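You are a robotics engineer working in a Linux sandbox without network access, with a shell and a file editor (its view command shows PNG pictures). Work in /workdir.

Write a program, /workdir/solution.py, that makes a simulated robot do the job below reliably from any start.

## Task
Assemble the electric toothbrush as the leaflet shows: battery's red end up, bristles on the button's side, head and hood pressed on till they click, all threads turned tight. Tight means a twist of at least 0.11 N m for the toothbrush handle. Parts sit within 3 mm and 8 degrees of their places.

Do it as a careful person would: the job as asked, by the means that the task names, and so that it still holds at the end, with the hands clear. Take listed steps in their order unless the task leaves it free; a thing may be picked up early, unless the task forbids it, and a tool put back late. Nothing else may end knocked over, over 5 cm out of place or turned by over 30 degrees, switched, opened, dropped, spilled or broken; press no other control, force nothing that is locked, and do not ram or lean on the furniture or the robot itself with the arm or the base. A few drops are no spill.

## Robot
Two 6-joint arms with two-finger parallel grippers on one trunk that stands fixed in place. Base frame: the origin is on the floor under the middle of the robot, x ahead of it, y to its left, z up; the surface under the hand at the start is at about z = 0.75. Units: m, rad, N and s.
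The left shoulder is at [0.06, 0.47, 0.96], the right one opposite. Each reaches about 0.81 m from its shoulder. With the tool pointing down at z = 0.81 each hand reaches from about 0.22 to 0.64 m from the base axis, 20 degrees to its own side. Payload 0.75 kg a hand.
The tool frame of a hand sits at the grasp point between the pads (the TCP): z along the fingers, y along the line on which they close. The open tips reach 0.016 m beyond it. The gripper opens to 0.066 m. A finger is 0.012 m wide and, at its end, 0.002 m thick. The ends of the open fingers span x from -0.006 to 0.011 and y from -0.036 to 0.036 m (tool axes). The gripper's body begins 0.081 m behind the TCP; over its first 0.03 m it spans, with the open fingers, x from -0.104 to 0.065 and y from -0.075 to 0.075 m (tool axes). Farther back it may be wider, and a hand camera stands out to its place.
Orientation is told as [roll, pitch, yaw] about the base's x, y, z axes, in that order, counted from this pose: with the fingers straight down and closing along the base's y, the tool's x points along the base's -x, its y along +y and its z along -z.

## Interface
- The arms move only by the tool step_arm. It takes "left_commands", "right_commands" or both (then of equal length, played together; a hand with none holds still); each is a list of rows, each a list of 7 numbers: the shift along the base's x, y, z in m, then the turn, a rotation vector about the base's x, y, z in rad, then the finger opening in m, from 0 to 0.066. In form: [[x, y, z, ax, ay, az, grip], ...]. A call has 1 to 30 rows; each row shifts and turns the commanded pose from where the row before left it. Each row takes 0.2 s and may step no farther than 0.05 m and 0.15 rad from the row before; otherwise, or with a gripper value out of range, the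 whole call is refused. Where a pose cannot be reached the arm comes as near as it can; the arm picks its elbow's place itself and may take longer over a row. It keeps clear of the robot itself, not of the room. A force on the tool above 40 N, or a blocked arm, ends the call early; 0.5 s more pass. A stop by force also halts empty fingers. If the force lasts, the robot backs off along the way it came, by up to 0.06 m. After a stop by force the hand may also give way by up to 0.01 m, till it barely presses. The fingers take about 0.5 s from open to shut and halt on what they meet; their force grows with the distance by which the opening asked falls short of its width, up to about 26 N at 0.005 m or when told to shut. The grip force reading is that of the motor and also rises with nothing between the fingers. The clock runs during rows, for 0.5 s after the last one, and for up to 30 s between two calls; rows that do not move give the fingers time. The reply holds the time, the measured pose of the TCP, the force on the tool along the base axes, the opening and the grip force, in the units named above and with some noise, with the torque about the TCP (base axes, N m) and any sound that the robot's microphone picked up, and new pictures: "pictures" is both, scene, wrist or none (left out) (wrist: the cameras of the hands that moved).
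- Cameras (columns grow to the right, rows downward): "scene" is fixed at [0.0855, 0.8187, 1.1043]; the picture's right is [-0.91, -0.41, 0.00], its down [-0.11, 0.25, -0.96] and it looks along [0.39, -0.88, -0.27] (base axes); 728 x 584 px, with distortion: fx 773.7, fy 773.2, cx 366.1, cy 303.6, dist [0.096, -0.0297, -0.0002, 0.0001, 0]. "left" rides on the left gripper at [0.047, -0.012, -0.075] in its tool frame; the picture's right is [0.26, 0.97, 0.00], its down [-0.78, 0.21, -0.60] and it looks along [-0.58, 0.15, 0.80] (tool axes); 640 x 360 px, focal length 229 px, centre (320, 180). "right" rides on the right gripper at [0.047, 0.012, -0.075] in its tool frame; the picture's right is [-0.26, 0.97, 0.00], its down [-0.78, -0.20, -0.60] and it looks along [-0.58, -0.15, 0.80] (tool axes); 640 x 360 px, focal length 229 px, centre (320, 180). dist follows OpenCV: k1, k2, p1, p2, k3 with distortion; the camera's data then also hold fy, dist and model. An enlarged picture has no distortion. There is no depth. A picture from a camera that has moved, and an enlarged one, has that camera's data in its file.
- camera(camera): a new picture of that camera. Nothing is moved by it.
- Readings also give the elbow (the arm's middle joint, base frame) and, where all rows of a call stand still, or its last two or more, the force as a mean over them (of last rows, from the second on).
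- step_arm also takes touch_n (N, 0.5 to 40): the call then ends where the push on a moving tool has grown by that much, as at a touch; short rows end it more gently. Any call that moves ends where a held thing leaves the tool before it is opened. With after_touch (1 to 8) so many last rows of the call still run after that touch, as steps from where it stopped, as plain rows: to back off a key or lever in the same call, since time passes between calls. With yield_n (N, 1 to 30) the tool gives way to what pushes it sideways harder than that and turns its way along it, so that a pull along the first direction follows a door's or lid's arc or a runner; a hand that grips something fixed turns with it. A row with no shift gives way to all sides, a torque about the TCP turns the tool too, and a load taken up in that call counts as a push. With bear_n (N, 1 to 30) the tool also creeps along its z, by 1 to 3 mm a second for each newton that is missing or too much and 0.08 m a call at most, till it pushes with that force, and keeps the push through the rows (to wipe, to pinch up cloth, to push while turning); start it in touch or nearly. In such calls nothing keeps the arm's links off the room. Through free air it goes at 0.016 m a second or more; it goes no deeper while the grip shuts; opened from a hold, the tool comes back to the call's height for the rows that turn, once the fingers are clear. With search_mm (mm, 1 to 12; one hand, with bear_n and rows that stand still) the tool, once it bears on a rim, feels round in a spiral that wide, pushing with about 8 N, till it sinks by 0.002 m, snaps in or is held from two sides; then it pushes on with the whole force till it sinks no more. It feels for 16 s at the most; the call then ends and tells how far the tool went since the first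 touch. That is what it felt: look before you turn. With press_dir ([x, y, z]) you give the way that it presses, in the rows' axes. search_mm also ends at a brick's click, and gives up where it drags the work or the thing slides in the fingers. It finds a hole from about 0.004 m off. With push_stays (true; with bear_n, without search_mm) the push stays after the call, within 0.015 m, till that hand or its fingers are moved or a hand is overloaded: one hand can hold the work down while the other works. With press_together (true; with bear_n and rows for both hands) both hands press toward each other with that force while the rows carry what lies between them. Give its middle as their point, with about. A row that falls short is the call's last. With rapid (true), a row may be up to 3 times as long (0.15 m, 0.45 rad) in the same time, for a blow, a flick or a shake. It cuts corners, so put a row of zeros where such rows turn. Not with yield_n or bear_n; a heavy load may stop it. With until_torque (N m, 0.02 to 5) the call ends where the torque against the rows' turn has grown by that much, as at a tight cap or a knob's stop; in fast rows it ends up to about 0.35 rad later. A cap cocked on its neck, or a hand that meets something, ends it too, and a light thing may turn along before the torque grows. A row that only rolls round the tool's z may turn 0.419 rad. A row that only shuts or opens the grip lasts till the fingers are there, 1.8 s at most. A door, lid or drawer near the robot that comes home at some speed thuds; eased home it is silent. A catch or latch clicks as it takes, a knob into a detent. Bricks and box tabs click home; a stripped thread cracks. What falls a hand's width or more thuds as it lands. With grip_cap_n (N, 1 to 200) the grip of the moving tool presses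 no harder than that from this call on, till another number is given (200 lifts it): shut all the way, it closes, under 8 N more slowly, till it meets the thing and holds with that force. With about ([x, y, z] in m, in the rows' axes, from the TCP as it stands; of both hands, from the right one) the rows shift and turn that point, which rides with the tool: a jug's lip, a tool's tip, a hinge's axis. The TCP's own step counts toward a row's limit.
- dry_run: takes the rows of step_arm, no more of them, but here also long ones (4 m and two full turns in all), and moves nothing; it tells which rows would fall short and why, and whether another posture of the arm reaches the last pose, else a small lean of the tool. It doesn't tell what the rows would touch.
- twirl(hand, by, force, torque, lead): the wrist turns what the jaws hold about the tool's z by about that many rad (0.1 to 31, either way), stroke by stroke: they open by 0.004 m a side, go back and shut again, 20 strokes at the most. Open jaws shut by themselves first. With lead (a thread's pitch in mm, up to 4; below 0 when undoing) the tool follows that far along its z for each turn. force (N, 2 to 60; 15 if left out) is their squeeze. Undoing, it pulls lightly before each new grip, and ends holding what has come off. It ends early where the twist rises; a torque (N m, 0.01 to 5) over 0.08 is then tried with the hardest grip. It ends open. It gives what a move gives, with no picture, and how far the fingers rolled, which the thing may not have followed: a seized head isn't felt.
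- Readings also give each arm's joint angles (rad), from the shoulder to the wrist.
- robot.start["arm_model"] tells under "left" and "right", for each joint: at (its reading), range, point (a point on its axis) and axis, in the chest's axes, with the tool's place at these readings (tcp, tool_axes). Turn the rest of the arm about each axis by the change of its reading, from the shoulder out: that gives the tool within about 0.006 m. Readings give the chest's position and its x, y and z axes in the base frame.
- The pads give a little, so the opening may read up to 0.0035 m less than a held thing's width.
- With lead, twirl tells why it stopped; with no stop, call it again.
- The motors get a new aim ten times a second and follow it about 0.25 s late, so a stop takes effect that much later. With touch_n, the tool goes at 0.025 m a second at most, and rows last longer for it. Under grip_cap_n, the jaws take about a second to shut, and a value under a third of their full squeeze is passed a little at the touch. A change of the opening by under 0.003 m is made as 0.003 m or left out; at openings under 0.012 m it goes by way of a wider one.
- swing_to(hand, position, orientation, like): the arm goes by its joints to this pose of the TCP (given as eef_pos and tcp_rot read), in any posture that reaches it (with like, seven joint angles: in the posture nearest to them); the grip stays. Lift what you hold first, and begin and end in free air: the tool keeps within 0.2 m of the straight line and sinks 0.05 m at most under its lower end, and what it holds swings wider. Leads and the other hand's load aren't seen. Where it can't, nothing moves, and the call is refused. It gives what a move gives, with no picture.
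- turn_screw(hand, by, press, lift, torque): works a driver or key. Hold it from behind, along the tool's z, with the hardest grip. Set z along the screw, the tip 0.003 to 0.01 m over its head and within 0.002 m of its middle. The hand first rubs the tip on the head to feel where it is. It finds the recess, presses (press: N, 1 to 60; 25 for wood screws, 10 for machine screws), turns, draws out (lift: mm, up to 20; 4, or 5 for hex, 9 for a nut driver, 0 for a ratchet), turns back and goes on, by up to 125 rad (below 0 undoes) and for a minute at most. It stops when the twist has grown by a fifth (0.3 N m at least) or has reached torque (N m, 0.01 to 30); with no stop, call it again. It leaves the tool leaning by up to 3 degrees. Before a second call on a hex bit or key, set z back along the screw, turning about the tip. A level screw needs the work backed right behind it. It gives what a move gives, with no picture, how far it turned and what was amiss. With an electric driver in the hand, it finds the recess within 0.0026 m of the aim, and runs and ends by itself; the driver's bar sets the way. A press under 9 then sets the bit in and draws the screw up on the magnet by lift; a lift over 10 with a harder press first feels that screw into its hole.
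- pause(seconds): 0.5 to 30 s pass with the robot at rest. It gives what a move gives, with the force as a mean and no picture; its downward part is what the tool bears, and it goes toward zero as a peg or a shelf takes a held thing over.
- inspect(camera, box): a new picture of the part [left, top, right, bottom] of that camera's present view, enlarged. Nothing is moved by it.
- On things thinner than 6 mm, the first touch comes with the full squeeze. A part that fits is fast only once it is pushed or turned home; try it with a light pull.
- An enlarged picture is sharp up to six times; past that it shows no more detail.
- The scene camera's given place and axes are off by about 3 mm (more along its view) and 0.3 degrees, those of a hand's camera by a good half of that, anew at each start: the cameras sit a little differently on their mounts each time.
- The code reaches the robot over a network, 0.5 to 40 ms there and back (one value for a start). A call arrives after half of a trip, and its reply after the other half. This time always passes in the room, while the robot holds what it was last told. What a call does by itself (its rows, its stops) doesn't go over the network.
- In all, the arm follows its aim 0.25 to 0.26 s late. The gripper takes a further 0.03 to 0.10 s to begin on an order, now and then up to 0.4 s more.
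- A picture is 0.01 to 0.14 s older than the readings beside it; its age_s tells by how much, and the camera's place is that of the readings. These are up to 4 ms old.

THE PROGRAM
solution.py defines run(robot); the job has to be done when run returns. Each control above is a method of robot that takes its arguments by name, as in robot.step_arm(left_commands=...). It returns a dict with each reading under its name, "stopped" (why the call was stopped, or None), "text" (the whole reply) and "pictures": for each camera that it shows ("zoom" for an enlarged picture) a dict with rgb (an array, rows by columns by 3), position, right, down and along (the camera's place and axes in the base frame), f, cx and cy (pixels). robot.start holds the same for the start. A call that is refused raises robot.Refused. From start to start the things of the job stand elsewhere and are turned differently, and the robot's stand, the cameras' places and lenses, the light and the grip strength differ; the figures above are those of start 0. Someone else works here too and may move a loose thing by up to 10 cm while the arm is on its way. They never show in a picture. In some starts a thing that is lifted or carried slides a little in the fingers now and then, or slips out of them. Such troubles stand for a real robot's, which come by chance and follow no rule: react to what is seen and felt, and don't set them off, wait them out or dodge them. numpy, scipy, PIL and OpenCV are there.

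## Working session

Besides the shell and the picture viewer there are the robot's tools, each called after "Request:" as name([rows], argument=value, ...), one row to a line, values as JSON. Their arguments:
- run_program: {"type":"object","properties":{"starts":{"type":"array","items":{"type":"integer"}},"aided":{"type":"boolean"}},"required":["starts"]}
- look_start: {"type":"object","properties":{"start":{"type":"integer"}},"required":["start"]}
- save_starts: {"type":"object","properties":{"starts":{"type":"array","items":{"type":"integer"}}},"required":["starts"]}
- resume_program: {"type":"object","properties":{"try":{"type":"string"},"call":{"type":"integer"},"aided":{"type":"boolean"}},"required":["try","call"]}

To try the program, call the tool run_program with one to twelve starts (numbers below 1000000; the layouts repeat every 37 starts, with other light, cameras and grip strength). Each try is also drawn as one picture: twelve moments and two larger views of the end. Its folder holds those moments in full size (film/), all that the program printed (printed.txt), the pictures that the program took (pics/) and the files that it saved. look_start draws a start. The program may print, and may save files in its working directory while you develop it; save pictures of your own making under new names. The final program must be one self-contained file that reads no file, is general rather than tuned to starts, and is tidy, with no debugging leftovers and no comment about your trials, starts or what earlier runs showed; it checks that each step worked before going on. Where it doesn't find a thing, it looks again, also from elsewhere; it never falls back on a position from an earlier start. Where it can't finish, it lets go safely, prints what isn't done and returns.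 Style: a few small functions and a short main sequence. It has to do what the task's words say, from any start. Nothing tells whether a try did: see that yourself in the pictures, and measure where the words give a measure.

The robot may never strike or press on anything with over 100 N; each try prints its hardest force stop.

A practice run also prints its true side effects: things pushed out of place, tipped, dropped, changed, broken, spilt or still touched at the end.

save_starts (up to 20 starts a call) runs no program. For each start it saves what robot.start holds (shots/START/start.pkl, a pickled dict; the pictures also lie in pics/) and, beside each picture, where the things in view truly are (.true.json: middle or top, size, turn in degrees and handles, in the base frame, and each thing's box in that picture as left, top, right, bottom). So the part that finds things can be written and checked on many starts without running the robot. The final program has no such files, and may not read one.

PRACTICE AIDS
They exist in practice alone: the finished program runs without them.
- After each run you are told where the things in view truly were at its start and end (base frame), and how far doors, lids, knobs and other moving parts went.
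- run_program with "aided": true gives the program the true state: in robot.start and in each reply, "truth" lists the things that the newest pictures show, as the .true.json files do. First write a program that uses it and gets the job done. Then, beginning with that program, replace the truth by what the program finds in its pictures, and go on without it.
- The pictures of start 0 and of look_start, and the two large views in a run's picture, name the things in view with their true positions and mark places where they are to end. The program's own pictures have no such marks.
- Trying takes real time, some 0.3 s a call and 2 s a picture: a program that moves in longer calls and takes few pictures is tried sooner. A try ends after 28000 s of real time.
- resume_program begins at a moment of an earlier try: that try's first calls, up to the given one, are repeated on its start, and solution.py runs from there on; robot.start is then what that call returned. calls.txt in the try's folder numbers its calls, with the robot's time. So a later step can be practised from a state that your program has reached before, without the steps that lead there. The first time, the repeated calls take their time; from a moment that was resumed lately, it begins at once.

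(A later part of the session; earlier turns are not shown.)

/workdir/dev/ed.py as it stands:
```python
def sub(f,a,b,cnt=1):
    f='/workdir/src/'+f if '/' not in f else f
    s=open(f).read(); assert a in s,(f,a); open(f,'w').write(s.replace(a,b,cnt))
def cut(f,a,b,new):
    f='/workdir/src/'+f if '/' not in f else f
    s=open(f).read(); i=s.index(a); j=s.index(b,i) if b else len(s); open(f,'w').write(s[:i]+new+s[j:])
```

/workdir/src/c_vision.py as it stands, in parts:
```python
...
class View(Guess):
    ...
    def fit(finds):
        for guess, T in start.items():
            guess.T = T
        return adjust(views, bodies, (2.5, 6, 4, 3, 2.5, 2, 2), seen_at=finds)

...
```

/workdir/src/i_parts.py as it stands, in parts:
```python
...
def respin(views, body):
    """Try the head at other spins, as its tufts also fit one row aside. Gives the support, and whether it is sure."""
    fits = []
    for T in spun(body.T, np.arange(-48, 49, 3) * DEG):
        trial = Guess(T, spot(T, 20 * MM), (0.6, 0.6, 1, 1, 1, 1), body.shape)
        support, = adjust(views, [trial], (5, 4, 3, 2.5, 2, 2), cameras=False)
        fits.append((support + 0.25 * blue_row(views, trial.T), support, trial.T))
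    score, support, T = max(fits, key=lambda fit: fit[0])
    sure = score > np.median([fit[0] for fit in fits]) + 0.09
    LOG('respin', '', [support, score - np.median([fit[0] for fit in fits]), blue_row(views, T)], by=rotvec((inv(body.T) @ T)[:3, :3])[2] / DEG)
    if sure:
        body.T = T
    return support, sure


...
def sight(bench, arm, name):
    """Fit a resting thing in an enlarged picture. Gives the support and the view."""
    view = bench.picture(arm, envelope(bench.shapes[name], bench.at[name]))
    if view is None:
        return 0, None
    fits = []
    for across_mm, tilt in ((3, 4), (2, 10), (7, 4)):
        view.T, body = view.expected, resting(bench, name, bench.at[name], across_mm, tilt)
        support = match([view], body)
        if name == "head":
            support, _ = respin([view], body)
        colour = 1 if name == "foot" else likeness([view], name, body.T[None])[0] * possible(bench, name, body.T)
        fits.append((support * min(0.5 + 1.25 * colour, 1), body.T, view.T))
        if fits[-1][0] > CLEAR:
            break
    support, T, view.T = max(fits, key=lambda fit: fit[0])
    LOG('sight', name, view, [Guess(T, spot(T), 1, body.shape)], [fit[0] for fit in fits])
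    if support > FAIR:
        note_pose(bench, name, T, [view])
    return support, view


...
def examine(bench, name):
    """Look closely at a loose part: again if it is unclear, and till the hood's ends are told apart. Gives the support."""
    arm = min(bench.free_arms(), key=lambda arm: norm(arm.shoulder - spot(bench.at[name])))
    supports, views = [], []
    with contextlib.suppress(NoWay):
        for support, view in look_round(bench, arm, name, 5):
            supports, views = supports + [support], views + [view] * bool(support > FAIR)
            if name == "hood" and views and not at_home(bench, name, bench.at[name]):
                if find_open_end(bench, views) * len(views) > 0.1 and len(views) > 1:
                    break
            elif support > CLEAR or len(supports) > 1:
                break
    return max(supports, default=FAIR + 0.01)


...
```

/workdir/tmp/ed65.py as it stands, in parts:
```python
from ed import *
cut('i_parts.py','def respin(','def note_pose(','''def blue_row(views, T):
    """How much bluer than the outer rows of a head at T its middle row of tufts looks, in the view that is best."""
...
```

```bash
cd /workdir && cat > tmp/ed66.py <<'EOF'
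from ed import *
sub('i_parts.py','''Gives the support, and whether it is sure."""''','''Gives the support."""''')
sub('i_parts.py','''    sure = score > np.median([fit[0] for fit in fits]) + 0.09
''','')
sub('i_parts.py','''    if sure:
        body.T = T
    return support, sure
''','''    if score > np.median([fit[0] for fit in fits]) + 0.09:
        body.T = T
    return support
''')
sub('i_parts.py','support, _ = respin([view], body)','support = respin([view], body)')
EOF
PYTHONPATH=dev python3 tmp/ed66.py; grep -n -B12 -A1 "MISHAP" runs/057_start1028/log.txt | grep -v "drop" | cut -c1-200; grep -h "^[0-9]* foot \|footgrip" runs/057*/log.txt | cut -c1-90
```

```text
97-18 joint battery [0.56, 0.78] change=[0.08,0.19,0.53,0.17,0.18,0.01] off=[0.1,0.2,6.5] tilt=[0.04,-0.21] spin=0.01
98-   TRUTH putting the battery in foot[372,34,768]y-119t0 battery[373,34,781]y53t0 ring[401,-91,770]y-93t0 handle[414,125,771]y85t92 head[397,-151,790]y-93t0 hood[394,-210,800]y-93t0
99-   [s3 @143 t=111 580MB]
100-- grip handle cost=1.8 tilt=70.0 left=1.0 take=0.06
101-19 sight handle [0.6]
103-   adv 8.6/0.6 6.3/0.9 3.0/0.6 0.2/0.4
104-   adv 6.2/0.5 3.7/0.2 0.5/0.8
105-- grasp handle miss=[0.03,0.72,-0.54] turn=[-0.35,0.21,0.02]
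106-- gap handle gap=25.7 force=30.6
107-   [handle_held @155 t=113 580MB]
108-   !158 swing_to {'stopped': 'stopped (left hand): the held thing left the tool; the commanded pose is now the measured one', 'stopped (left hand)': 'the held thing left the tool; the commanded po
109:   MISHAP @159 Halt('the left arm stopped: stopped (left hand): the held thing left the tool; the commanded pose is now the measured one') fetch:2180 carry:1740 travel:996 swing:748 _act2:2413 act
110-   TRUTH mishap foot[372,34,768]y-119t0 battery[373,34,781]y53t0 ring[401,-91,770]y-93t0 handle[411,121,771]y82t92 head[397,-151,790]y-93t0 hood[394,-210,800]y-93t0
--
207-   [s5 @370 t=240 803MB]
208-- meet  cost=1.5 at=[0.46,0.15,0.88] here=[0.37,0.03,0.75]
209-47 sight foot [0.7]
211-   adv 6.7/2.5 4.4/1.5 2.4/1.0 -0.5/1.8
212-   adv 5.5/1.2 4.1/1.3 3.9/1.4 3.6/0.5 2.2/0.2 1.1/0.5 -1.4/1.4
213-- clasp  miss=[1.0,-0.9,1.4] tilt=[-0.41,0.17]
214-- gap handle gap=23.9 force=29.8
215-48 foot  0.36 change=[5.0,-0.2,4.5,1.0,-27.5,-1.9]
216-   adv 11.2/10.1 9.8/4.2 7.6/10.0 3.8/2.0 -2.6/6.4
217-   adv 4.5/2.0 3.8/0.2 2.0/0.4 0.5/0.5
218-- footgrip  miss=[4.1,-2.8,0.8] gap=23.0
219:   MISHAP @414 Mishap('the fingers missed the foot') tighten:2101 grip_foot:2075
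220-   TRUTH mishap foot[508,147,881]y88t29 battery[502,146,892]y-97t29 ring[401,-91,770]y-93t0 handle[479,145,933]y-54t29 head[397,-151,790]y-93t0 hood[394,-210,800]y-93t0
42 foot  0.59 change=[-1.4,-0.1,-1.0,-1.3,0.8,0.1]
- footgrip  miss=[-0.77,-0.84,0.08] gap=32.3
61 foot  0.56 change=[-2.9,0.7,-0.8,-1.9,-0.2,-0.1]
- footgrip  miss=[-0.51,0.01,-0.04] gap=32.8
49 foot  0.55 change=[2.7,-0.3,-0.0,-0.3,0.8,-0.0]
- footgrip  miss=[-0.4,0.0,1.1] gap=32.3
49 foot  0.62 change=[0.1,0.3,1.7,0.7,0.8,0.0]
- footgrip  miss=[-0.2,0.4,1.4] gap=32.7
51 foot  0.56 change=[-0.01,0.0,-0.32,-0.3,0.96,0.02]
- footgrip  miss=[0.0,-0.19,0.11] gap=32.8
48 foot  0.36 change=[5.0,-0.2,4.5,1.0,-27.5,-1.9]
- footgrip  miss=[4.1,-2.8,0.8] gap=23.0
57 foot  0.63 change=[0.7,-0.3,-0.1,-1.9,0.5,0.0]
- footgrip  miss=[-0.3,-1.3,1.4] gap=32.5
40 foot  0.53 change=[-1.7,-0.0,0.4,-1.4,-0.0,0.1]
- footgrip  miss=[-0.4,-0.14,0.16] gap=31.7
```

```bash
cd /workdir && ls src dev && wc -l src/*.py && cat dev/final.sh dev/b.sh && cat dev/f1.py
```

```text
dev:
b.sh
dbg.py
e1.py
e10.py
e11.py
e12.py
e13.py
e14.py
e15.py
e2.py
e3.py
e4.py
e5.py
e6.py
e7.py
e8.py
e9.py
ed.py
f1.py
f2.py
f3.py
final.sh
l.sh
lint.py
m2.py
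m3.py
m4.py
m5.py
meas.py
o.sh
off.py
p.sh
p2.sh
show.sh
t.py
t1.py
t10.py
t11.py
t12.py
t13.py
t14.py
t15.py
t16.py
t17.py
t18.py
t19.py
t2.py
t20.py
t21.py
t22.py
t23.py
t24.py
t25.py
t26.py
t27.py
t28.py
t29.py
t3.py
t30.py
t31.py
t32.py
t33.py
t34.py
t35.py
t36.py
t37.py
t38.py
t4.py
t5.py
t6.py
t7.py
t8.py
t9.py
x.sh

src:
a_geom.py
b_shapes.py
c_vision.py
d_kin.py
e_arm.py
f_bench.py
g_find.py
h_survey.py
i_parts.py
j_grips.py
k_handling.py
l_build.py
m_main.py
   125 src/a_geom.py
   148 src/b_shapes.py
   249 src/c_vision.py
    53 src/d_kin.py
   276 src/e_arm.py
   227 src/f_bench.py
   155 src/g_find.py
   122 src/h_survey.py
   144 src/i_parts.py
   165 src/j_grips.py
   177 src/k_handling.py
   397 src/l_build.py
    98 src/m_main.py
  2336 total
#!/bin/bash
cd /workdir; cat src/[a-y]_*.py | grep -vE '^\s*(LOG|KEEP|SAVE|TRACE)\(' > ${1:-solution.py}; python3 dev/lint.py ${1:-solution.py} all; python3 -c "import ast,sys;ast.parse(open('${1:-solution.py}').read())"; wc -l ${1:-solution.py}
#!/bin/bash
cd /workdir; cat src/[a-y]_*.py dev/dbg.py "$@" > solution.py; python3 dev/lint.py solution.py; python3 -c "import ast;ast.parse(open('solution.py').read())"
run=guarded(lambda robot: steps(Bench(robot)))
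```

```bash
cd /workdir && cat src/a_geom.py src/b_shapes.py src/c_vision.py
```

```text
import contextlib
import functools
import itertools
from collections import namedtuple

import cv2
import numpy as np
from scipy.spatial.transform import Rotation

MM = 1e-3
DEG = np.pi / 180
X, Y, Z = np.eye(3)
DESK = 0.75
RNG = np.random.default_rng(0)


class Mishap(Exception):
    """Something went otherwise than planned."""


class Defeat(Exception):
    """Something went wrong that trying again does not put right."""


# ---------------------------------------------------------------- geometry

def norm(v):
    return np.linalg.norm(v, axis=-1)


def unit(v):
    v = np.asarray(v, float)
    return v / (norm(v)[..., None] + 1e-12)


def turn(rotvec):
    return Rotation.from_rotvec(rotvec).as_matrix()


def rotvec(R):
    return Rotation.from_matrix(R).as_rotvec()


def across(v, axis):
    return v - (v * axis).sum(-1, keepdims=True) * axis


def wrap(a):
    return (a + np.pi) % (2 * np.pi) - np.pi


def heading(a):
    return np.stack([np.cos(a), np.sin(a), 0 * a], -1)


def bearing(v):
    return np.arctan2(v[..., 1], v[..., 0])


def angle(a, b):
    return np.arccos(np.clip((unit(a) * unit(b)).sum(-1), -1, 1))


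def arc(a, b):
    """The shortest rotation that takes direction a to direction b."""
    return turn(unit(np.cross(a, b)) * angle(a, b))


def pose(p=(0, 0, 0), R=np.eye(3)):
    p, R = np.asarray(p, float), np.asarray(R, float)
    T = np.zeros(np.broadcast_shapes(p.shape[:-1], R.shape[:-2]) + (4, 4))
    T[..., :3, :3], T[..., :3, 3], T[..., 3, 3] = R, p, 1
    return T


def moved(T, shift):
    return pose(shift) @ T


def lift(height):
    return pose(Z * height * MM)


def spin(axis, angles):
    angles = np.asarray(angles, float)
    return turn(angles.reshape(-1, 1) * axis).reshape(angles.shape + (3, 3))


def spun(T, angles):
    """T turned round its own z."""
    return T @ pose(R=spin(Z, angles))


def along(p, axis):
    """Poses at p whose z is the given axis."""
    z = unit(axis)
    x = unit(np.cross(np.where(np.abs(z[..., 2:]) > 0.9, Y, Z), z))
    return pose(p, np.stack([x, np.cross(z, x), z], -1))


def inv(T):
    return np.linalg.inv(T)


def place(T, points):
    return np.asarray(points) @ np.swapaxes(T[..., :3, :3], -1, -2) + (
        T[..., :3, 3] if np.ndim(points) == 1 else T[..., None, :3, 3])


def spot(T, height=0.0):
    """The point of a pose's z axis at that height."""
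    return T[..., :3, 3] + height * T[..., :3, 2]


def nudge(T, step, about):
    """T shifted by step[:3] and turned by step[3:] about a point."""
    R = turn(step[..., 3:])
    return pose(about + step[..., :3] - R @ about, R) @ T


def offset(A, B, about):
    """The step for which nudge(B, step, about) is A."""
    D = A @ inv(B)
    return np.r_[place(D, about) - about, rotvec(D[:3, :3])]


# ----------------------------------------------- shapes (given in millimetres)
# Each gives its outline as seen from an eye, tells what it hides, and lists its
# solids: pose, half sizes, and the radius by which they are rounded about z.

class Lathe:
    """A turned solid round z, with its profile and visible rims as (height, radius)."""

    def __init__(self, profile, rims, gap):
        self.profile, self.rims, self.gap = np.array(profile) * MM, np.array(rims) * MM, gap * MM
        self.walls = [(*a, *b) for a, b in zip(self.profile, self.profile[1:]) if b[0] - a[0] > 2.5 * MM]
        self.solids = [(pose(Z * (z0 + z1) / 2), Z * (z1 - z0 + MM) / 2, max(r0, r1))
                       for z0, r0, z1, r1 in self.walls]
        self.height, self.radius = self.profile.max(0)

    def outline(self, eye, coarse):
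        rho, phi = norm(eye[:, :2]), bearing(eye)
        parts = []
        for z0, r0, z1, r1 in self.walls:
            k = (r0 + (r1 - r0) / (z1 - z0) * (eye[:, 2] - z0)) / (rho + 1e-9)
            t = midpoints((z1 - z0) / (self.gap * coarse) + 1)[:, None]
            for side in (1, -1):
                out = heading(phi + side * np.arccos(np.clip(k, -1, 1)))[:, None]
                run = out * (r1 - r0) + Z * (z1 - z0)
                parts.append((out * r0 + Z * z0 + t * run, unit(run) + 0 * t,
                              np.repeat(np.abs(k)[:, None] < 1, len(t), 1)))
        for z, r in self.rims:
            out = heading(phi[:, None] + 2 * np.pi * midpoints(max(8, 2 * np.pi * r / (self.gap * coarse))))
            parts.append((out * r + Z * z, np.cross(Z, out), np.ones(out.shape[:2], bool)))
        return joined(parts)

    def wall(self, z):
        return np.interp(z, *self.profile.T, left=0, right=0)

    def hides(self, points, eye):
        d = eye[:, None] - points
        hidden = norm(points[..., :2]) < 0.97 * np.minimum(*(self.wall(points[..., 2] + dz * MM) for dz in (-0.3, 0.3)))
        for z, r in self.profile:
            t = (z - points[..., 2]) / (d[..., 2] + 1e-12)
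            miss = np.hypot(points[..., 0] + t * d[..., 0], points[..., 1] + t * d[..., 1])
            hidden |= (t > 1e-5) & (t < 1) & (miss < r - 0.1 * MM)
        t = -(points[..., :2] * d[..., :2]).sum(-1) / ((d[..., :2] ** 2).sum(-1) + 1e-12)
        nearest = points + np.clip(t, 0, 1)[..., None] * d
        return hidden | (t > 1e-4) & (norm(nearest[..., :2]) < 0.97 * self.wall(nearest[..., 2]))


class Lines:
    """Straight edges (from, to, the side from which they are seen) on an optional box."""

    def __init__(self, edges, gap, box=None):
        self.points, self.tangents, self.sides = np.moveaxis(np.array(
            [((a + t * (b - a)) * MM, unit(b - a), side) for a, b, side in np.array(edges, float)
             for t in midpoints(norm(b - a) / gap + 1)]), 1, 0)
        self.solids = [(pose(np.array(box[0]) * MM, spin(X, box[2])), np.array(box[1]) * MM, 0)] if box else []

    def outline(self, eye, coarse):
        points = self.points[::coarse] + 0 * eye[:, None]
        return points, 0 * points + self.tangents[::coarse], ((eye[:, None] - points) * self.sides[::coarse]).sum(-1) >= 0

    def hides(self, points, eye):
        return np.zeros(points.shape[:2], bool)


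class Group:
    """Several shapes, each with its pose, and screens that only hide them."""

    def __init__(self, members, height=0, radius=0, screens=()):
        self.members, self.height, self.radius, self.screens = members, height * MM, radius * MM, screens
        self.solids = [(T @ P, half, r) for shape, T in members for P, half, r in shape.solids]

    def outline(self, eye, coarse):
        parts = []
        for shape, T in self.members:
            points, tangents, seen = shape.outline(place(inv(T), eye), coarse)
            parts.append((place(T, points), tangents @ T[:3, :3].T, seen))
        return joined(parts)

    def hides(self, points, eye):
        return np.any([shape.hides(place(inv(T), points), place(inv(T), eye))
                       for shape, T in (*self.members, *self.screens)], 0)


def midpoints(count):
    return (np.arange(int(count)) + 0.5) / int(count)


def joined(parts):
    return [np.concatenate(a, 1) for a in zip(*parts)]


def board(a, b, pegs):
    corners = [(a, b), (-a, b), (-a, -b), (a, -b)]
    edges = []
    for p, q in zip(corners, corners[1:] + corners[:1]):
        out = unit([p[0] + q[0], p[1] + q[1], 0])
        edges += [((*p, 7), (*q, 7), -out), ((*p, 0.5), (*q, 0.5), out)]
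    plank = Lines(edges, 2.5, ((0, 0, 4), (a, b, 4), 0))
    return Group([(plank, pose())] + [(Lathe(profile, profile + rims, 2.5), pose(X * x * MM))
                                      for x, profile, rims in pegs], 8, a)


def leaflet():
    def on_face(x, up, behind=0):
        return np.array([x, -94.3, 2.7]) + spin(X, -30 * DEG) @ (0, behind, up)

    rows = [((-w, up), (w, up)) for w, up in ((210, 0), (200, 7), (200, 139), (200, 270.5), (210, 301.5))]
    columns = [((x, 7), (x, 270.5)) for x in (-200.5, -100.5, 0, 100.5, 200.5)]
    sides = [((x, 0), (x, 301.5)) for x in (-210, 210)]
    edges = [(on_face(*a), on_face(*b), (0, -0.87, 0.5)) for a, b in rows + columns + sides]
    return Group([(Lines(edges, 8, (on_face(0, 150, 50), (211, 50, 153), -30 * DEG)), pose())], 265, 210)


def brush_head():
    """The bristles point along -y."""
    stem = Lathe([(0, 6.65), (9.5, 6.35), (30.5, 3.3), (42.8, 2.6)], [(0, 6.65)], 0.6)
    edges = [((0, -2.5, z), (0, -8.45, z), (0, 0, 0)) for z in (47.35, 62.65)]
    plate = np.array([(2.9, 0, 43.8), (4.8, 0, 48.6), (4.8, 0, 60.5), (4.2, 0, 62.7), (2.6, 0, 64.1), (0, 0, 64.5)])
    for side in (1, -1):
        for a, b in zip(plate * (side, 1, 1), plate[1:] * (side, 1, 1)):
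            edges += [(a + Y * y, b + Y * y, unit(np.cross(Y * side, b - a)) + Y * np.sign(y)) for y in (-1, 2.4)]
    for x, count in ((-2.9, 5), (0, 7), (2.9, 5)):
        for z in 55 + 2.2 * (np.arange(count) - count // 2):
            tuft = 1.15 * heading(np.arange(9) * np.pi / 4)[:, [0, 2, 1]] + (x, -8.45, z)
            edges += [(a, b, (0.1 * x, -1, 0)) for a, b in zip(tuft, tuft[1:]) if abs(a[2] - b[2]) > 0.5]
    return Group([(stem, pose()), (Lines(edges, 0.6, ((0, -3, 54), (4.8, 5.5, 10.5), 0)), pose())], 64.5, 6.65)


SHAPES = {
    "leaflet": leaflet(),
    "battery board": board(70, 40, [(35, [(8, 7.2), (31, 7.2), (34, 4.2)], []),
                                    (-35, [(8, 10.1), (19.5, 10.1)], [(19.5, 7.6)])]),
    "head board": board(95, 40, [(60, [(8, 9.6), (20, 9.6), (24, 5.6)], []), (-60, [(8, 7), (16, 7)], [])]),
    "foot": Lathe([(0.7, 17.45), (24, 13.85), (24, 10.45), (35.1, 10.45), (36, 9.6)],
                  [(0.7, 17.45), (24, 13.85), (24, 10.45), (36, 9.6), (36, 8.3)], 1.2),
    "battery": Lathe([(0.5, 7.1), (48, 7.1), (48.5, 6.5), (48.5, 2.75), (50, 2.75)],
                     [(0.5, 7.1), (37, 7.1), (48, 7.1), (50, 2.75)], 1),
    "handle": Lathe([(0, 13.85), (25, 13.9), (50, 13.55), (75, 12.05), (75, 9.85), (82, 9.85), (83, 8.9),
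                     (83, 5), (89, 5), (90, 4), (90, 1.55), (107.5, 1.55)],
                    [(0, 13.85), (0, 10.6), (75, 12.05), (75, 9.85), (82, 9.85), (83, 5), (89, 5)], 1.4),
    "ring": Lathe([(0, 8.25), (7.8, 8.25)], [(0, 8.25), (7.8, 8.25), (7.8, 6.1)], 0.7),
    "head": brush_head(),
    "hood": Lathe([(0, 12), (82.4, 12), (84, 10.5)], [(0, 12), (82.4, 12), (84, 10.5)], 1.4),
}
DESK_EDGE = Lines([((-350, 0, 0), (350, 0, 0), (0, 0, 0))], 2.5)
OPEN_FINGERS = Lines([((a[0], side * a[1], a[2]), (b[0], side * b[1], b[2]), (0, 0, 0))
                      for side in (1, -1) for a, b in (((8.84, 32.44, 14.58), (-0.6, 32.44, 14.5)),
                                                       ((-0.6, 32.44, 14.5), (-14.85, 36.32, -25.5)),
                                                       ((8.84, 34.86, 14.58), (12.61, 42.28, -3.42)))], 0.7)

# ------------------------------------------------------------------- vision

class Guess:
    """A pose that is known to within a spread: three shifts (mm), three turns (degrees) about a point."""

    def __init__(self, T, about, spread, shape=None, axes=np.eye(3)):
        self.shape = shape
        self.expect(T, about, spread, axes)

    def expect(self, T, about, spread, axes=np.eye(3)):
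        self.T = self.expected = T
        self.about = np.array(about)
        self.root = np.kron(np.eye(2), axes) * spread * np.repeat([MM, DEG], 3)

    def draw(self, count):
        return nudge(self.T, RNG.normal(size=(count, 6)) @ self.root.T * np.linspace(0, 1.6, count)[:, None] ** 0.3,
                     self.about)


class View(Guess):
    """One picture with its camera, and the edges that it shows."""

    def __init__(self, picture, white=None):
        self.rgb, self.f = picture["rgb"], picture["f"]
        self.centre = np.array([picture["cx"], picture["cy"]]) - 0.5
        if "dist" in picture:
            K = np.array([[self.f, 0, self.centre[0]], [0, self.f, self.centre[1]], [0, 0, 1]])
            self.rgb = cv2.undistort(self.rgb, K, np.array(picture["dist"], float))
        u, _, v = np.linalg.svd(np.array([picture[k] for k in ("right", "down", "along")]).T)
        super().__init__(pose(picture["position"], u @ v), picture["position"], (3, 3, 3, 0.3, 0.3, 0.3))
        self.size = np.array(self.rgb.shape[1::-1])
        self.free = np.ones(self.rgb.shape[:2], np.uint8)
        self.white = white or max(float(np.percentile(self.rgb, 90)), 30)
        light = np.sqrt(self.rgb.astype(np.float32) / self.white + 0.03)
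        r, g, b = np.moveaxis(light, 2, 0)
        self.tone = cv2.GaussianBlur(np.dstack([(r + g + b) / 3, 1.3 * (r - g), g - b]), (0, 0), 0.8)
        slope = np.abs(np.diff(cv2.blur(self.tone, (1, 5)), axis=1))
        self.grain = max(float(np.median(norm(slope))) * 2.5, 0.002)
        self.maps = {}

    def depth(self, points):
        return (points - self.T[:3, 3]) @ self.T[:3, 2]

    def project(self, points):
        q = (points - self.T[:3, 3]) @ self.T[:3, :3]
        return self.f * q[..., :2] / np.maximum(q[..., 2:], 1e-3) + self.centre

    def ray(self, uv):
        q = (np.asarray(uv, float) - self.centre) / self.f
        return np.concatenate([q, np.ones(q.shape[:-1] + (1,))], -1) @ self.T[:3, :3].T

    def pixels(self, uv):
        """Column, row and whether the picture shows that place."""
        u, v = np.moveaxis(np.clip(np.rint(uv), 0, self.size - 1).astype(int), -1, 0)
        return u, v, (np.minimum(u, v) > 3) & (u < self.size[0] - 4) & (v < self.size[1] - 4) & (self.free[v, u] > 0)

    def cover(self, points, free=0):
        """Disregard what the hull of these points covers, or regard it again."""
        if self.depth(points).min() > 3 * MM:
            hull = cv2.convexHull(self.project(points).astype(np.int32))
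            cv2.fillConvexPoly(self.free, hull, free)
            cv2.polylines(self.free, [hull], True, free, 7)

    def edge_maps(self, slack):
        """For 12 directions, how clear an edge lies within slack pixels."""
        if slack not in self.maps:
            tone = cv2.GaussianBlur(self.tone, (0, 0), 0.8)
            gx, gy = cv2.Sobel(tone, -1, 1, 0, scale=1 / 8), cv2.Sobel(tone, -1, 0, 1, scale=1 / 8)
            xx, xy, yy = (gx * gx).sum(2), (gx * gy).sum(2), (gy * gy).sum(2)
            maps = []
            for c, s, _ in heading(np.arange(12) * np.pi / 12).astype(np.float32):
                square = np.maximum(xx * c * c + 2 * xy * c * s + yy * s * s, 0)
                crosswise, lengthwise = np.sqrt(square), np.sqrt(np.maximum(xx + yy - square, 0))
                m = np.maximum(crosswise - 1.5 * lengthwise - 0.3 * self.grain, 0) / (crosswise + self.grain)
                m = cv2.dilate(cv2.blur(m * self.free, (3, 3)), np.ones((slack + 1 | 1,) * 2, np.uint8))
                maps.append(cv2.GaussianBlur(m, (0, 0), slack / 2.5))
            self.maps[slack] = np.array(maps, np.float16)
        return self.maps[slack]

    def nearest_edges(self, uv, normal, reach):
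        """Distance along each normal to the likeliest edge, and how clear that is."""
        s = np.arange(-np.ceil(reach) - 1, np.ceil(reach) + 1.1, 0.5)
        profile = 0
        for side in (-3, -1.5, 0, 1.5, 3):
            at = uv[:, None] + normal[:, None] * s[:, None] + (side * normal[:, ::-1] * (1, -1))[:, None]
            profile = profile + cv2.remap(self.tone, at.astype(np.float32), None, cv2.INTER_CUBIC,
                                          borderMode=cv2.BORDER_REPLICATE) / 5
        slope, s = norm(profile[:, 2:] - profile[:, :-2]), s[2:-2]
        before, here, after = slope[:, :-2], slope[:, 1:-1], slope[:, 2:]
        clear = np.maximum(here - 0.6 * self.grain, 0) / (here + self.grain)
        clear *= (here >= before) & (here > after)
        k = np.arange(len(uv)), (clear * np.exp(-1.5 * (s / reach) ** 2)).argmax(1)
        fine = 0.25 * (before[k] - after[k]) / np.minimum(before[k] - 2 * here[k] + after[k], -1e-9)
        return s[k[1]] + np.clip(fine, -0.5, 0.5), clear[k]


def trace(view, shape, poses, coarse=1, alike=False):
    """The outline at each pose: points, pixels, their normals, and which of them the view shows."""
    eye = place(inv(poses[:1] if alike else poses), view.T[:3, 3])
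    points, tangents, seen = shape.outline(eye, coarse)
    if len(eye) == 1:
        seen = seen & ~shape.hides(points, eye)
    points, tangents = place(poses, points), tangents @ np.swapaxes(poses[:, :3, :3], 1, 2)
    uv = view.project(points)
    normal = unit(view.project(points + 1e-4 * tangents) - uv)[..., ::-1] * (1, -1)
    return points, uv, normal, seen & view.pixels(uv)[2]


def rate(views, shape, poses, slack, alike=False):
    """A rough edge score for many poses at once."""
    scores = []
    for batch in np.array_split(poses, len(poses) // 1000 + 1):
        total = count = 0
        for view in views:
            _, uv, normal, seen = trace(view, shape, batch, 4, alike)
            u, v, _ = view.pixels(uv)
            direction = np.rint(bearing(normal) * 12 / np.pi).astype(int) % 12
            total = total + (view.edge_maps(slack)[direction, v, u] * seen).sum(1, float)
            count = count + seen.sum(1)
        scores.append(total / (count + 8))
    return np.concatenate(scores)


def edge_terms(view, body, others, reach):
    """Normal equations for a step that lays the body's outline on the edges, and its support."""
    points, uv, normal, seen = (a[0] for a in trace(view, body.shape, body.T[None]))
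    for other in others:
        seen &= ~other.shape.hides(place(inv(other.T), points[None]), place(inv(other.T), view.T[None, :3, 3]))[0]
    if seen.sum() < 5:
        return np.zeros((6, 6)), np.zeros(6), (0, 0)
    points, uv, normal = points[seen], uv[seen], normal[seen]
    miss, clear = view.nearest_edges(uv, normal, reach)
    weight = clear * np.clip(1 - (miss / reach) ** 2, 0, 1) ** 2
    push = np.c_[normal * view.f, -((uv - view.centre) * normal).sum(1)] @ view.T[:3, :3].T
    push /= view.depth(points)[:, None]
    J = np.c_[push, np.cross(points - body.about, push)]
    A = J.T * weight / reach ** 2
    return A @ J, A @ miss, (weight.sum(), seen.sum())


def adjust(views, bodies, reaches=(4, 3, 2.5, 2, 2), cameras=True, seen_at=None):
    """Fit the bodies, and the cameras with them, to the edges. Gives each body's support from 0 to 1.
    With seen_at, the first round takes the edges at which each view alone shows each body, where it does."""
    guesses = list(bodies) + list(views) * cameras
    for reach in reaches:
        H, g = np.zeros((len(guesses), 6, len(guesses), 6)), np.zeros((len(guesses), 6))
        tally = np.zeros((len(bodies), len(views), 2))
        for i, guess in enumerate(guesses):
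            H[i, :, i] = inv(guess.root @ guess.root.T)
            g[i] = H[i, :, i] @ offset(guess.expected, guess.T, guess.about)
        for i, body in enumerate(bodies):
            others = [b for b in bodies if b is not body and norm((b.about - body.about)[:2]) < 0.15]
            for k, view in enumerate(views):
                there = body if seen_at is None else seen_at.get((body, view))
                if there is None:
                    continue
                A, b, tally[i, k] = edge_terms(view, there, others, reach)
                b = b + A @ offset(there.T, body.T, body.about)
                lever = np.eye(6)
                lever[:3, 3:] = np.cross(np.eye(3), body.about - view.about).T
                links = [(i, np.eye(6)), (len(bodies) + k, -lever)][:1 + cameras]
                for m, P in links:
                    g[m] += P.T @ b
                    for n, Q in links:
                        H[m, :, n] += P.T @ A @ Q
        steps = np.linalg.solve(H.reshape(g.size, g.size), g.ravel()).reshape(-1, 6)
        for i, guess in enumerate(guesses):
            guess.T, guess.certainty = nudge(guess.T, steps[i], guess.about), H[i, :, i]
        seen_at = None
    for view, (weight, count) in zip(views, tally.sum(0)):
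        view.support = weight / (count + 25)
    return tally[..., 0].sum(1) / (tally[..., 1].sum(1) + 25)


def hunt(views, body, count=1500, tries=4, slack=6):
    """Fit one body from the best of many poses within its spread. Gives its support."""
    poses = body.draw(count)
    results = []
    for body.T in poses[np.argsort(-rate(views, body.shape, poses, slack, alike=True))[:tries]]:
        support, = adjust(views, [body], (1.5 * slack, slack, 4, 3, 2.5, 2, 2), cameras=False)
        results.append((support, body.T))
    support, body.T = max(results, key=lambda result: result[0])
    return support


def register(view, shape, T, count=1500):
    """Move the camera so that it sees the shape at T. Gives the support."""
    body = Guess(T, view.about, 1, shape)
    body.root = view.root
    support = hunt([view], body, count)
    view.T = T @ inv(body.T) @ view.T
    return support


def screened(body, other):
    """The body's shape, less what the other hides of it."""
    return Group([(body.shape, pose())], screens=[(other.shape, inv(body.T) @ other.T)])


def hunt_alone(view, body, shape, roots):
    """Finds of a body in one view, within each spread in turn till one is good; the best first, and None last."""
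    needed, finds = 0.25, [None]
    for count, root in zip((2000, 5000), roots):
        alone = Guess(body.T, body.about, 1, shape)
        alone.root = root
        support = hunt([view], alone, count, 4, 7) if needed < 0.55 else 0
        if support > needed:
            needed, finds, alone.shape = support + 0.1, [alone] + finds, body.shape
    return finds


def settle(views, bodies, options):
    """Fit the bodies and the cameras together, from the finds that suit each other best. Gives the supports."""
    start = {guess: guess.T for guess in bodies + views}

    def fit(finds):
        for guess, T in start.items():
            guess.T = T
        return adjust(views, bodies, (2.5, 6, 4, 3, 2.5, 2, 2), seen_at=finds)

    choices = [dict(zip(options, finds)) for finds in itertools.product(*options.values())]
    return fit(max(choices, key=lambda choice: fit(choice).sum() + 0.02 * (choice is choices[0])))


def match(views, body):
    """Fit a body and the cameras to each other, hunting as far afield as both are unsure. Gives the support."""
    options = {}
    for view in views:
        carried = np.eye(6)
        carried[:3, 3:] = np.cross(np.eye(3), body.about - view.about).T
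        both = np.hstack([body.root, carried @ view.root])
        root = np.linalg.cholesky(both @ both.T)
        options[body, view] = hunt_alone(view, body, body.shape, (root, 2.5 * root))
    return settle(views, [body], options)[0]


def match_pair(views, part, base, carrier):
    """Fit the cameras to the base, then a part that goes with the carrier: a camera or the base. Gives the supports."""
    whole, base.shape = base.shape, screened(base, part)
    match(views, base)
    base.shape, correction = whole, carrier.T @ inv(carrier.expected)
    part.T = part.expected = correction @ part.expected
    part.about = place(correction, part.about)
    options = {(base, view): [base] for view in views}
    for view in views:
        spread = part.root @ part.root.T + np.diag([1, 1, 1, 0, 0, 0]) * (1.5 * MM * (view is not carrier)) ** 2
        options[part, view] = hunt_alone(view, part, screened(part, base), [np.linalg.cholesky(spread)])
    return settle(views, [part, base], options)
```

```bash
cd /workdir && cat src/d_kin.py src/e_arm.py
```

```text
# --------------------------------------------------------------- kinematics

TOOL_DOWN = np.diag([-1.0, 1.0, -1.0])
WRIST_TO_TOOL = np.array([[0.0, 0, 1], [0, 1, 0], [-1, 0, 0]])
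UPPER_ARM, FOREARM, HAND = np.hypot(0.0595, 0.3), 0.3, 0.1997
ELBOW_BEND = np.arctan2(0.0595, 0.3)
LOW = np.array([-3.05, -1.81, 0.035, -3.05, -1.83, -3.05])
HIGH = np.array([3.05, 1.22, 3.1, 3.05, 2.19, 3.05])


class Chain:
    """The joints of one arm; the left arm mirrors the right."""

    def __init__(self, shoulder, mirror):
        self.shoulder, self.mirror = np.array(shoulder), mirror

    def frames(self, q):
        """The joints' axes and points, and the tool's pose."""
        q = np.asarray(q, float)
        waist = spin(Z, self.mirror * q[..., 0])
        lean = q[..., 1] + ELBOW_BEND
        elbow = self.shoulder + UPPER_ARM * (waist @ spin(Y, lean))[..., 2]
        forearm = waist @ spin(Y, q[..., 1] + q[..., 2] - np.pi / 2)
        wrist = elbow + FOREARM * forearm[..., 0]
        rolled = forearm @ spin(X, self.mirror * q[..., 3])
        hand = rolled @ spin(Y, q[..., 4]) @ spin(X, self.mirror * q[..., 5])
        axes = [self.mirror * waist[..., 2], waist[..., 1], waist[..., 1],
                self.mirror * forearm[..., 0], rolled[..., 1], self.mirror * hand[..., 0]]
        points = [self.shoulder + 0 * elbow, self.shoulder + 0 * elbow, elbow, wrist, wrist, wrist]
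        return np.stack(axes, -2), np.stack(points, -2), pose(wrist + HAND * hand[..., 0], hand @ WRIST_TO_TOOL)

    def tool(self, q):
        return self.frames(q)[2]

    def jacobian(self, q):
        axes, points, T = self.frames(q)
        return np.swapaxes(np.concatenate([np.cross(axes, T[..., None, :3, 3] - points), axes], -1), -1, -2)

    def solve(self, T, bend, stretch=False):
        """Joint angles for tool poses, with the wrist bent to that sign; NaN where out of reach, unless stretched."""
        d = spot(T, -HAND) - self.shoulder
        waist, far = bearing(d), np.clip(norm(d), 0.1, UPPER_ARM + FOREARM - MM)
        rise = np.arccos((UPPER_ARM ** 2 + far ** 2 - FOREARM ** 2) / (2 * UPPER_ARM * far))
        inner = np.arccos((UPPER_ARM ** 2 + FOREARM ** 2 - far ** 2) / (2 * UPPER_ARM * FOREARM))
        shoulder, elbow = angle(d, Z) - rise - ELBOW_BEND, np.pi - inner + ELBOW_BEND
        forearm = spin(Z, waist) @ spin(Y, shoulder + elbow - np.pi / 2)
        M = np.swapaxes(forearm, -1, -2) @ T[..., :3, :3] @ WRIST_TO_TOOL.T
        pitch = bend * np.arccos(np.clip(M[..., 0, 0], -1, 1))
        roll = np.arctan2(bend * M[..., 1, 0], -bend * M[..., 2, 0])
        twist = np.arctan2(bend * M[..., 0, 1], bend * M[..., 0, 2])
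        q = np.stack([self.mirror * waist, shoulder, elbow, self.mirror * roll, pitch, self.mirror * twist], -1)
        return np.where((stretch | (far == norm(d)))[..., None], q, np.nan)


# --------------------------------------------------------------------- arms

WIDE = 66 * MM
ROLL = np.eye(6)[5]
PLAY = np.array([2, 13, 8, 4, 5, 3]) * 1e-3
SAG = np.array([3, 40, 25, 12, 12, 3]) * 1e-3
STIFFNESS = np.array([150, 220, 220, 60, 130, 20])
BIAS_SPREAD = np.r_[[0.003] * 3, [0.006] * 3, [0.025] * 6, [0.03, 0.03, 0.05, 0.1, 0.1, 0.01], [0.0007] * 3, [0.004] * 3]

# Balls (x, y, z, radius) in the tool's frame; a finger's y counts from its pad.
FINGER_BALLS = np.array([(0.5, 1, 14, 1.7), (7.5, 1, 14, 1.7), (-1, 2.5, 8, 2.8), (8, 2.5, 8, 2.8), (-3, 5, 0, 4.5),
                         (9, 5, 0, 4.5), (-4, 8, -10, 7), (9, 8, -10, 7), (-6, 12, -22, 10), (11, 12, -22, 10),
                         (-8, 16, -36, 14), (14, 16, -36, 14), (-10, 17, -58, 16), (11, 17, -58, 16)]) * MM
HAND_BALLS = np.array([(x, y, -91, 24) for x in (-13, 13) for y in (-60, -30, 0, 30, 60)]
                      + [(50, -8, -76, 23), (50, 8, -76, 23), (42, 0, -105, 28), (-55, 0, -110, 35), (-87, 0, -110, 38),
                         (0, 0, -125, 42), (0, 0, -165, 48), (0, 0, -205, 52)]) * MM
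FINGERTIPS = np.array([(10, 50, 16), (10, -50, 16), (-15, 0, -20)]) * MM
FINGER_HULLS = [np.array(hull) * MM for hull in (
    [(-1, 0, 15), (9, 0, 15), (9, 3, 15), (16, 1, -22), (16.5, 18, -22), (-14, 3, -22), (-14, 18, -22)],
    [(x, y, z) for y in (4, 24) for x, z in ((15, -22), (21, -27), (25, -33), (25.5, -39), (23, -46),
                                             (-14, -22), (-22, -40), (-22, -68), (22, -68))])]


class Refusal(Mishap):
    """The robot did not take an order."""


class NoWay(Mishap):
    """An arm cannot get to a place."""


class Halt(Mishap):
    """A move was stopped on its way."""


class Arm(Chain):
    """An arm whose soft joints, and whose readings' errors, are allowed for."""

    def __init__(self, robot, side, mirror):
        super().__init__([0.06, -0.47 * mirror, 0.96], mirror)
        self.robot, self.side, self.grip = robot, side, WIDE
        self.note(robot.start)
        self.aim, self.sag, self.drift = self.reading, np.array([0, -16, -7, 0, 0, 0]) * 1e-3, np.zeros(6)
        self.lens = View(robot.start["pictures"][side])
        self.mount = self.told_mount = self.lens.T = inv(self.reading) @ self.lens.T
        for hull in self.finger_hulls(pose()):
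            self.lens.cover(hull)
        self.bias, self.doubt, self.sightings, self.tweak = 0 * BIAS_SPREAD, np.diag(BIAS_SPREAD ** 2), [], pose()
        self.load = self.hold = self.white = None
        self.clicked = self.knows_fingers = False

    def note(self, reply):
        position, angles, joints, self.gap = (reply[f"{self.side}_{key}"]
                                              for key in ("eef_pos", "tcp_rot", "joint angles", "finger_gap"))
        self.reply, self.q = reply, np.delete(joints, 2)
        self.reading = pose(position, Rotation.from_euler("xyz", angles).as_matrix() @ TOOL_DOWN)

    # What the readings mean

    def model(self, q, bias=None):
        """Where the tool truly is at these joint readings."""
        bias = self.bias if bias is None else bias
        axes, points, T = self.frames(q)
        lever = np.cross(axes, spot(T, -0.1)[..., None, :] - points)[..., 2]
        T = self.tool(q + bias[6:12] + bias[12:18] * lever)
        return nudge(T, bias[:6], self.shoulder) @ pose(bias[18:21], turn(bias[21:]))

    def error(self, q):
        return inv(self.tool(q)) @ self.model(q) @ self.tweak

    @property
    def T(self):
        return self.reading @ self.error(self.q)

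    def reach(self, T, bend=None):
        """The joint readings at which the tool truly is at T; NaN where out of reach."""
        bend = np.sign(self.q[4]) if bend is None else bend
        q = self.solve(T, bend, stretch=True)
        for _ in range(3):
            told = T @ inv(self.error(q))
            q = self.solve(told, bend, stretch=True)
        return self.solve(told, bend)

    def sensitivity(self, q):
        """How the camera's pose follows from each term of the bias."""
        C = self.model(q) @ self.mount
        return np.stack([offset(self.model(q, self.bias + d) @ self.mount, C, C[:3, 3]) * 1e5
                         for d in np.eye(len(self.bias)) * 1e-5], 1)

    def calibrate(self):
        """Fit the bias to all views whose true pose was found."""
        scatter = np.diag(np.repeat([0.6 * MM, 0.12 * DEG], 3) ** 2)
        self.tweak = pose()
        for _ in range(3):
            H, g = np.diag(BIAS_SPREAD ** -2.0), -self.bias / BIAS_SPREAD ** 2
            for view in self.sightings:
                C = view.reading @ self.error(view.q) @ self.mount
                J = self.sensitivity(view.q)
                weighted = J.T @ inv(inv(view.certainty) + scatter)
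                H, g = H + weighted @ J, g + weighted @ offset(view.T, C, C[:3, 3])
            self.doubt = inv(H)
            self.bias = self.bias + self.doubt @ g

    def place_camera(self, view):
        """Give a view of this hand's camera its likely true pose."""
        view.q, view.reading = self.q, view.T @ inv(self.told_mount)
        view.T = view.expected = view.reading @ self.error(self.q) @ self.mount
        view.about = view.T[:3, 3]
        J = self.sensitivity(self.q)
        view.root = np.linalg.cholesky(J @ self.doubt @ J.T + np.diag(np.repeat([MM, 0.25 * DEG], 3) ** 2))

    def trust(self, view):
        """Take the pose found for this view as true, for moves near it."""
        self.tweak = self.tweak @ inv(view.reading @ self.error(view.q)) @ view.T @ inv(self.mount)

    def find_fingers(self, view):
        """Find from the open fingers how the camera sits on the hand."""
        view.free[:], view.maps = 1, {}
        view.expect(self.mount, self.mount[:3, 3], (1.7, 1.7, 1.7, 0.15, 0.15, 0.15))
        if register(view, OPEN_FINGERS, pose()) > 0.5:
            self.mount = self.lens.T = view.T
            self.knows_fingers = True

    def balls(self, q, gap):
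        """Centres and radii of balls that enclose the arm."""
        finger = FINGER_BALLS + (0, gap / 2, 0, 0)
        local = np.vstack([finger, finger * (1, -1, 1, 1), HAND_BALLS])
        joints = self.frames(q)[1]
        forearm = joints[..., 2:3, :] + np.linspace(0, 0.85, 5)[:, None] * (joints[..., 3:4, :] - joints[..., 2:3, :])
        centres = np.concatenate([place(self.model(q) @ self.tweak, local[:, :3]), forearm], -2)
        return centres, np.r_[local[:, 3], [0.06] * 5]

    def finger_hulls(self, T):
        return [place(T, (hull + Y * self.gap / 2) * (1, side, 1)) for hull in FINGER_HULLS for side in (1, -1)]

    # Moving

    def act(self, control, aim, **arguments):
        try:
            self.note(getattr(self.robot, control)(**arguments))
        except self.robot.Refused as refusal:
            raise Refusal(f"the {self.side} arm refused a move: {refusal}")
        self.aim = aim
        self.clicked |= any(sound in str(self.reply.get("heard")) for sound in ("snap", "click"))
        if self.reply["stopped"] or any("out of reach" in key for key in self.reply):
            self.aim = self.reading
            raise Halt(f"the {self.side} arm stopped: {self.reply['stopped'] or 'out of reach'}")

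    def aimed(self):
        """The joint angles that the motors aim for."""
        return self.q + wrap(self.solve(self.aim, np.sign(self.q[4]), stretch=True) - self.q)

    def lead(self, q, before):
        """The aim that brings the joints to q: past it by their sag, and by their play in the way they go."""
        self.drift = np.where(np.abs(q - before) > 1e-3, np.sign(q - before), self.drift)
        return q + self.sag + PLAY * self.drift

    def learn_sag(self, aim, before):
        went = np.abs(self.q - before) > 3 * PLAY
        self.sag = np.where(went, np.clip(aim - self.q - PLAY * self.drift, -SAG, SAG), self.sag)

    def swing(self, q):
        """Go to a posture with all joints together, in short legs that end with the wrist bent."""
        before, aim = self.q, self.lead(q, self.q)
        way = np.linspace(before, aim, 100, endpoint=False)
        way = way[np.abs(way[:, 4]) > 0.25]
        count = int(np.abs((aim - before) / (0.7, 0.7, 0.9, 1.2, 1.2, 3)).max()) + 1
        for leg in [*way[np.arange(1, count) * len(way) // count], aim]:
            T = self.tool(leg)
            try:
                self.act("swing_to", T, hand=self.side, position=T[:3, 3].tolist(), like=np.insert(leg, 2, 0).tolist(),
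                         orientation=Rotation.from_matrix(T[:3, :3] @ TOOL_DOWN).as_euler("xyz").tolist())
            except Refusal:
                LOG('refused', self.side, q=self.q, to=leg)
                self.steer(leg)
        self.learn_sag(aim, before)

    def steer(self, *aims):
        """Lead the joints' aim evenly through these postures."""
        way = [self.aimed()]
        for aim in aims:
            way += list(np.linspace(way[-1], aim, int(np.abs(aim - way[-1]) @ (18, 18, 12, 8, 8, 7.5)) + 2)[1:])
        self.follow(self.tool(way[1:]))

    def follow(self, aims):
        for first in range(0, len(aims), 30):
            way = [self.aim, *aims[first:first + 30]]
            rows = [[*offset(b, a, a[:3, 3]).round(9).tolist(), self.grip] for a, b in zip(way, way[1:])]
            self.act("step_arm", way[-1], **{self.side + "_commands": rows})

    def glide(self, *goals, pace=8 * MM):
        """Go in straight lines through these true poses."""
        T, q, aims = self.T, self.q, []
        for goal in goals:
            step = offset(goal, T, T[:3, 3])
            count = int(max(norm(step[:3]) / pace, norm(step[3:]) / 0.08)) + 1
            for following in self.reach(nudge(T, np.linspace(0, step, count + 1)[1:], T[:3, 3])):
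                if not np.abs(following - q).max() < 0.5:
                    raise Mishap(f"the {self.side} arm cannot go straight there")
                aims.append(self.lead(following, q))
                q = following
            T = goal
        self.follow(self.tool(aims))

    def shift(self, *steps, pace=8 * MM):
        """Shift the aim without turning it, which the arm follows the most finely."""
        T, aims = self.T, [self.aim]
        told = self.tool(self.reach(moved(T, np.vstack([0 * Z, np.eye(3) * MM]))))[:, :3, 3]
        for step in np.array(steps) @ (told[1:] - told[0]) / MM:
            if not np.isfinite(step).all():
                raise Mishap(f"the {self.side} arm is stretched out")
            count = int(norm(step) / pace) + 1
            aims += list(moved(aims[-1], np.linspace(0, step, count + 1)[1:]))
        self.follow(aims[1:])

    def miss(self, T, point):
        return place(T, point) - place(self.T, point)

    def advance(self, T, point, way, stride, give=6 * MM, within=np.inf):
        """Go step by step along the way till a point of the tool is at its place in T. Go slowly while it is not
        within that distance of its line, and ease off if it is held up."""
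        lag, miss = 0, self.miss(T, point)
        for _ in range(60):
            left = miss @ way
            if left < 0.7 * MM:
                return
            step = min(left, stride if norm(across(miss, way)) < within else stride / 6)
            self.shift(way * step + 0.7 * across(miss, way))
            miss = self.miss(T, point)
            lag = max(lag + step - 1.15 * (left - miss @ way), 0)
            if lag > give or lag > give / 3 and self.reply[self.side + "_force"] @ way < -20:
                return self.shift(-way * lag)

    def approach(self, T, point, way, within):
        """Bring a point of the tool to its place in T, arriving along the way, so that friction acts alike."""
        for _ in range(3):
            self.glide(moved(T, -way * 32 * MM), moved(T, -way * 20 * MM))
            self.advance(moved(T, -way * 8 * MM), point, way, 3 * MM, 12 * MM)
            self.advance(T, point, way, 2.5 * MM, 5 * MM, 0.7 * within)
            if norm(across(self.miss(T, point), way)) < within:
                break

    def bear(self, posture, force, point):
        """The aim that adds to a posture's aim a push straight down at a point of the tool."""
        T = self.tool(self.q)
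        wrench = np.r_[-Z, np.cross(T[:3, :3] @ point, -Z)]
        return posture + np.multiply.outer(force, wrench @ self.jacobian(self.q) / STIFFNESS)

    def relaxed(self):
        """The aim at which the arm stays where it is and presses on nothing."""
        return self.q + self.sag

    def push(self, force):
        """Push straight down till the force reads that much. Gives the aim."""
        aim = self.relaxed()
        self.steer(aim)
        for _ in range(8):
            lack = force - self.reply[self.side + "_force"][2]
            if lack > 1.5:
                aim = self.bear(aim, min(0.7 * lack, 10), 0 * Z)
                self.steer(aim)
        return aim

    def twist(self, by, steps):
        """Roll the wrist round the tool's z in so many steps. Gives the mean twist that it takes."""
        twists = []
        for _ in range(steps):
            self.follow([spun(self.aim, by / steps)])
            twists.append(-np.sign(by) * (self.reply[self.side + "_moment"] @ self.reading[:3, 2]))
        return np.mean(twists)

    def fingers(self, opening):
        self.grip = float(np.clip(opening, 0, WIDE))
        self.follow([self.aim])
```

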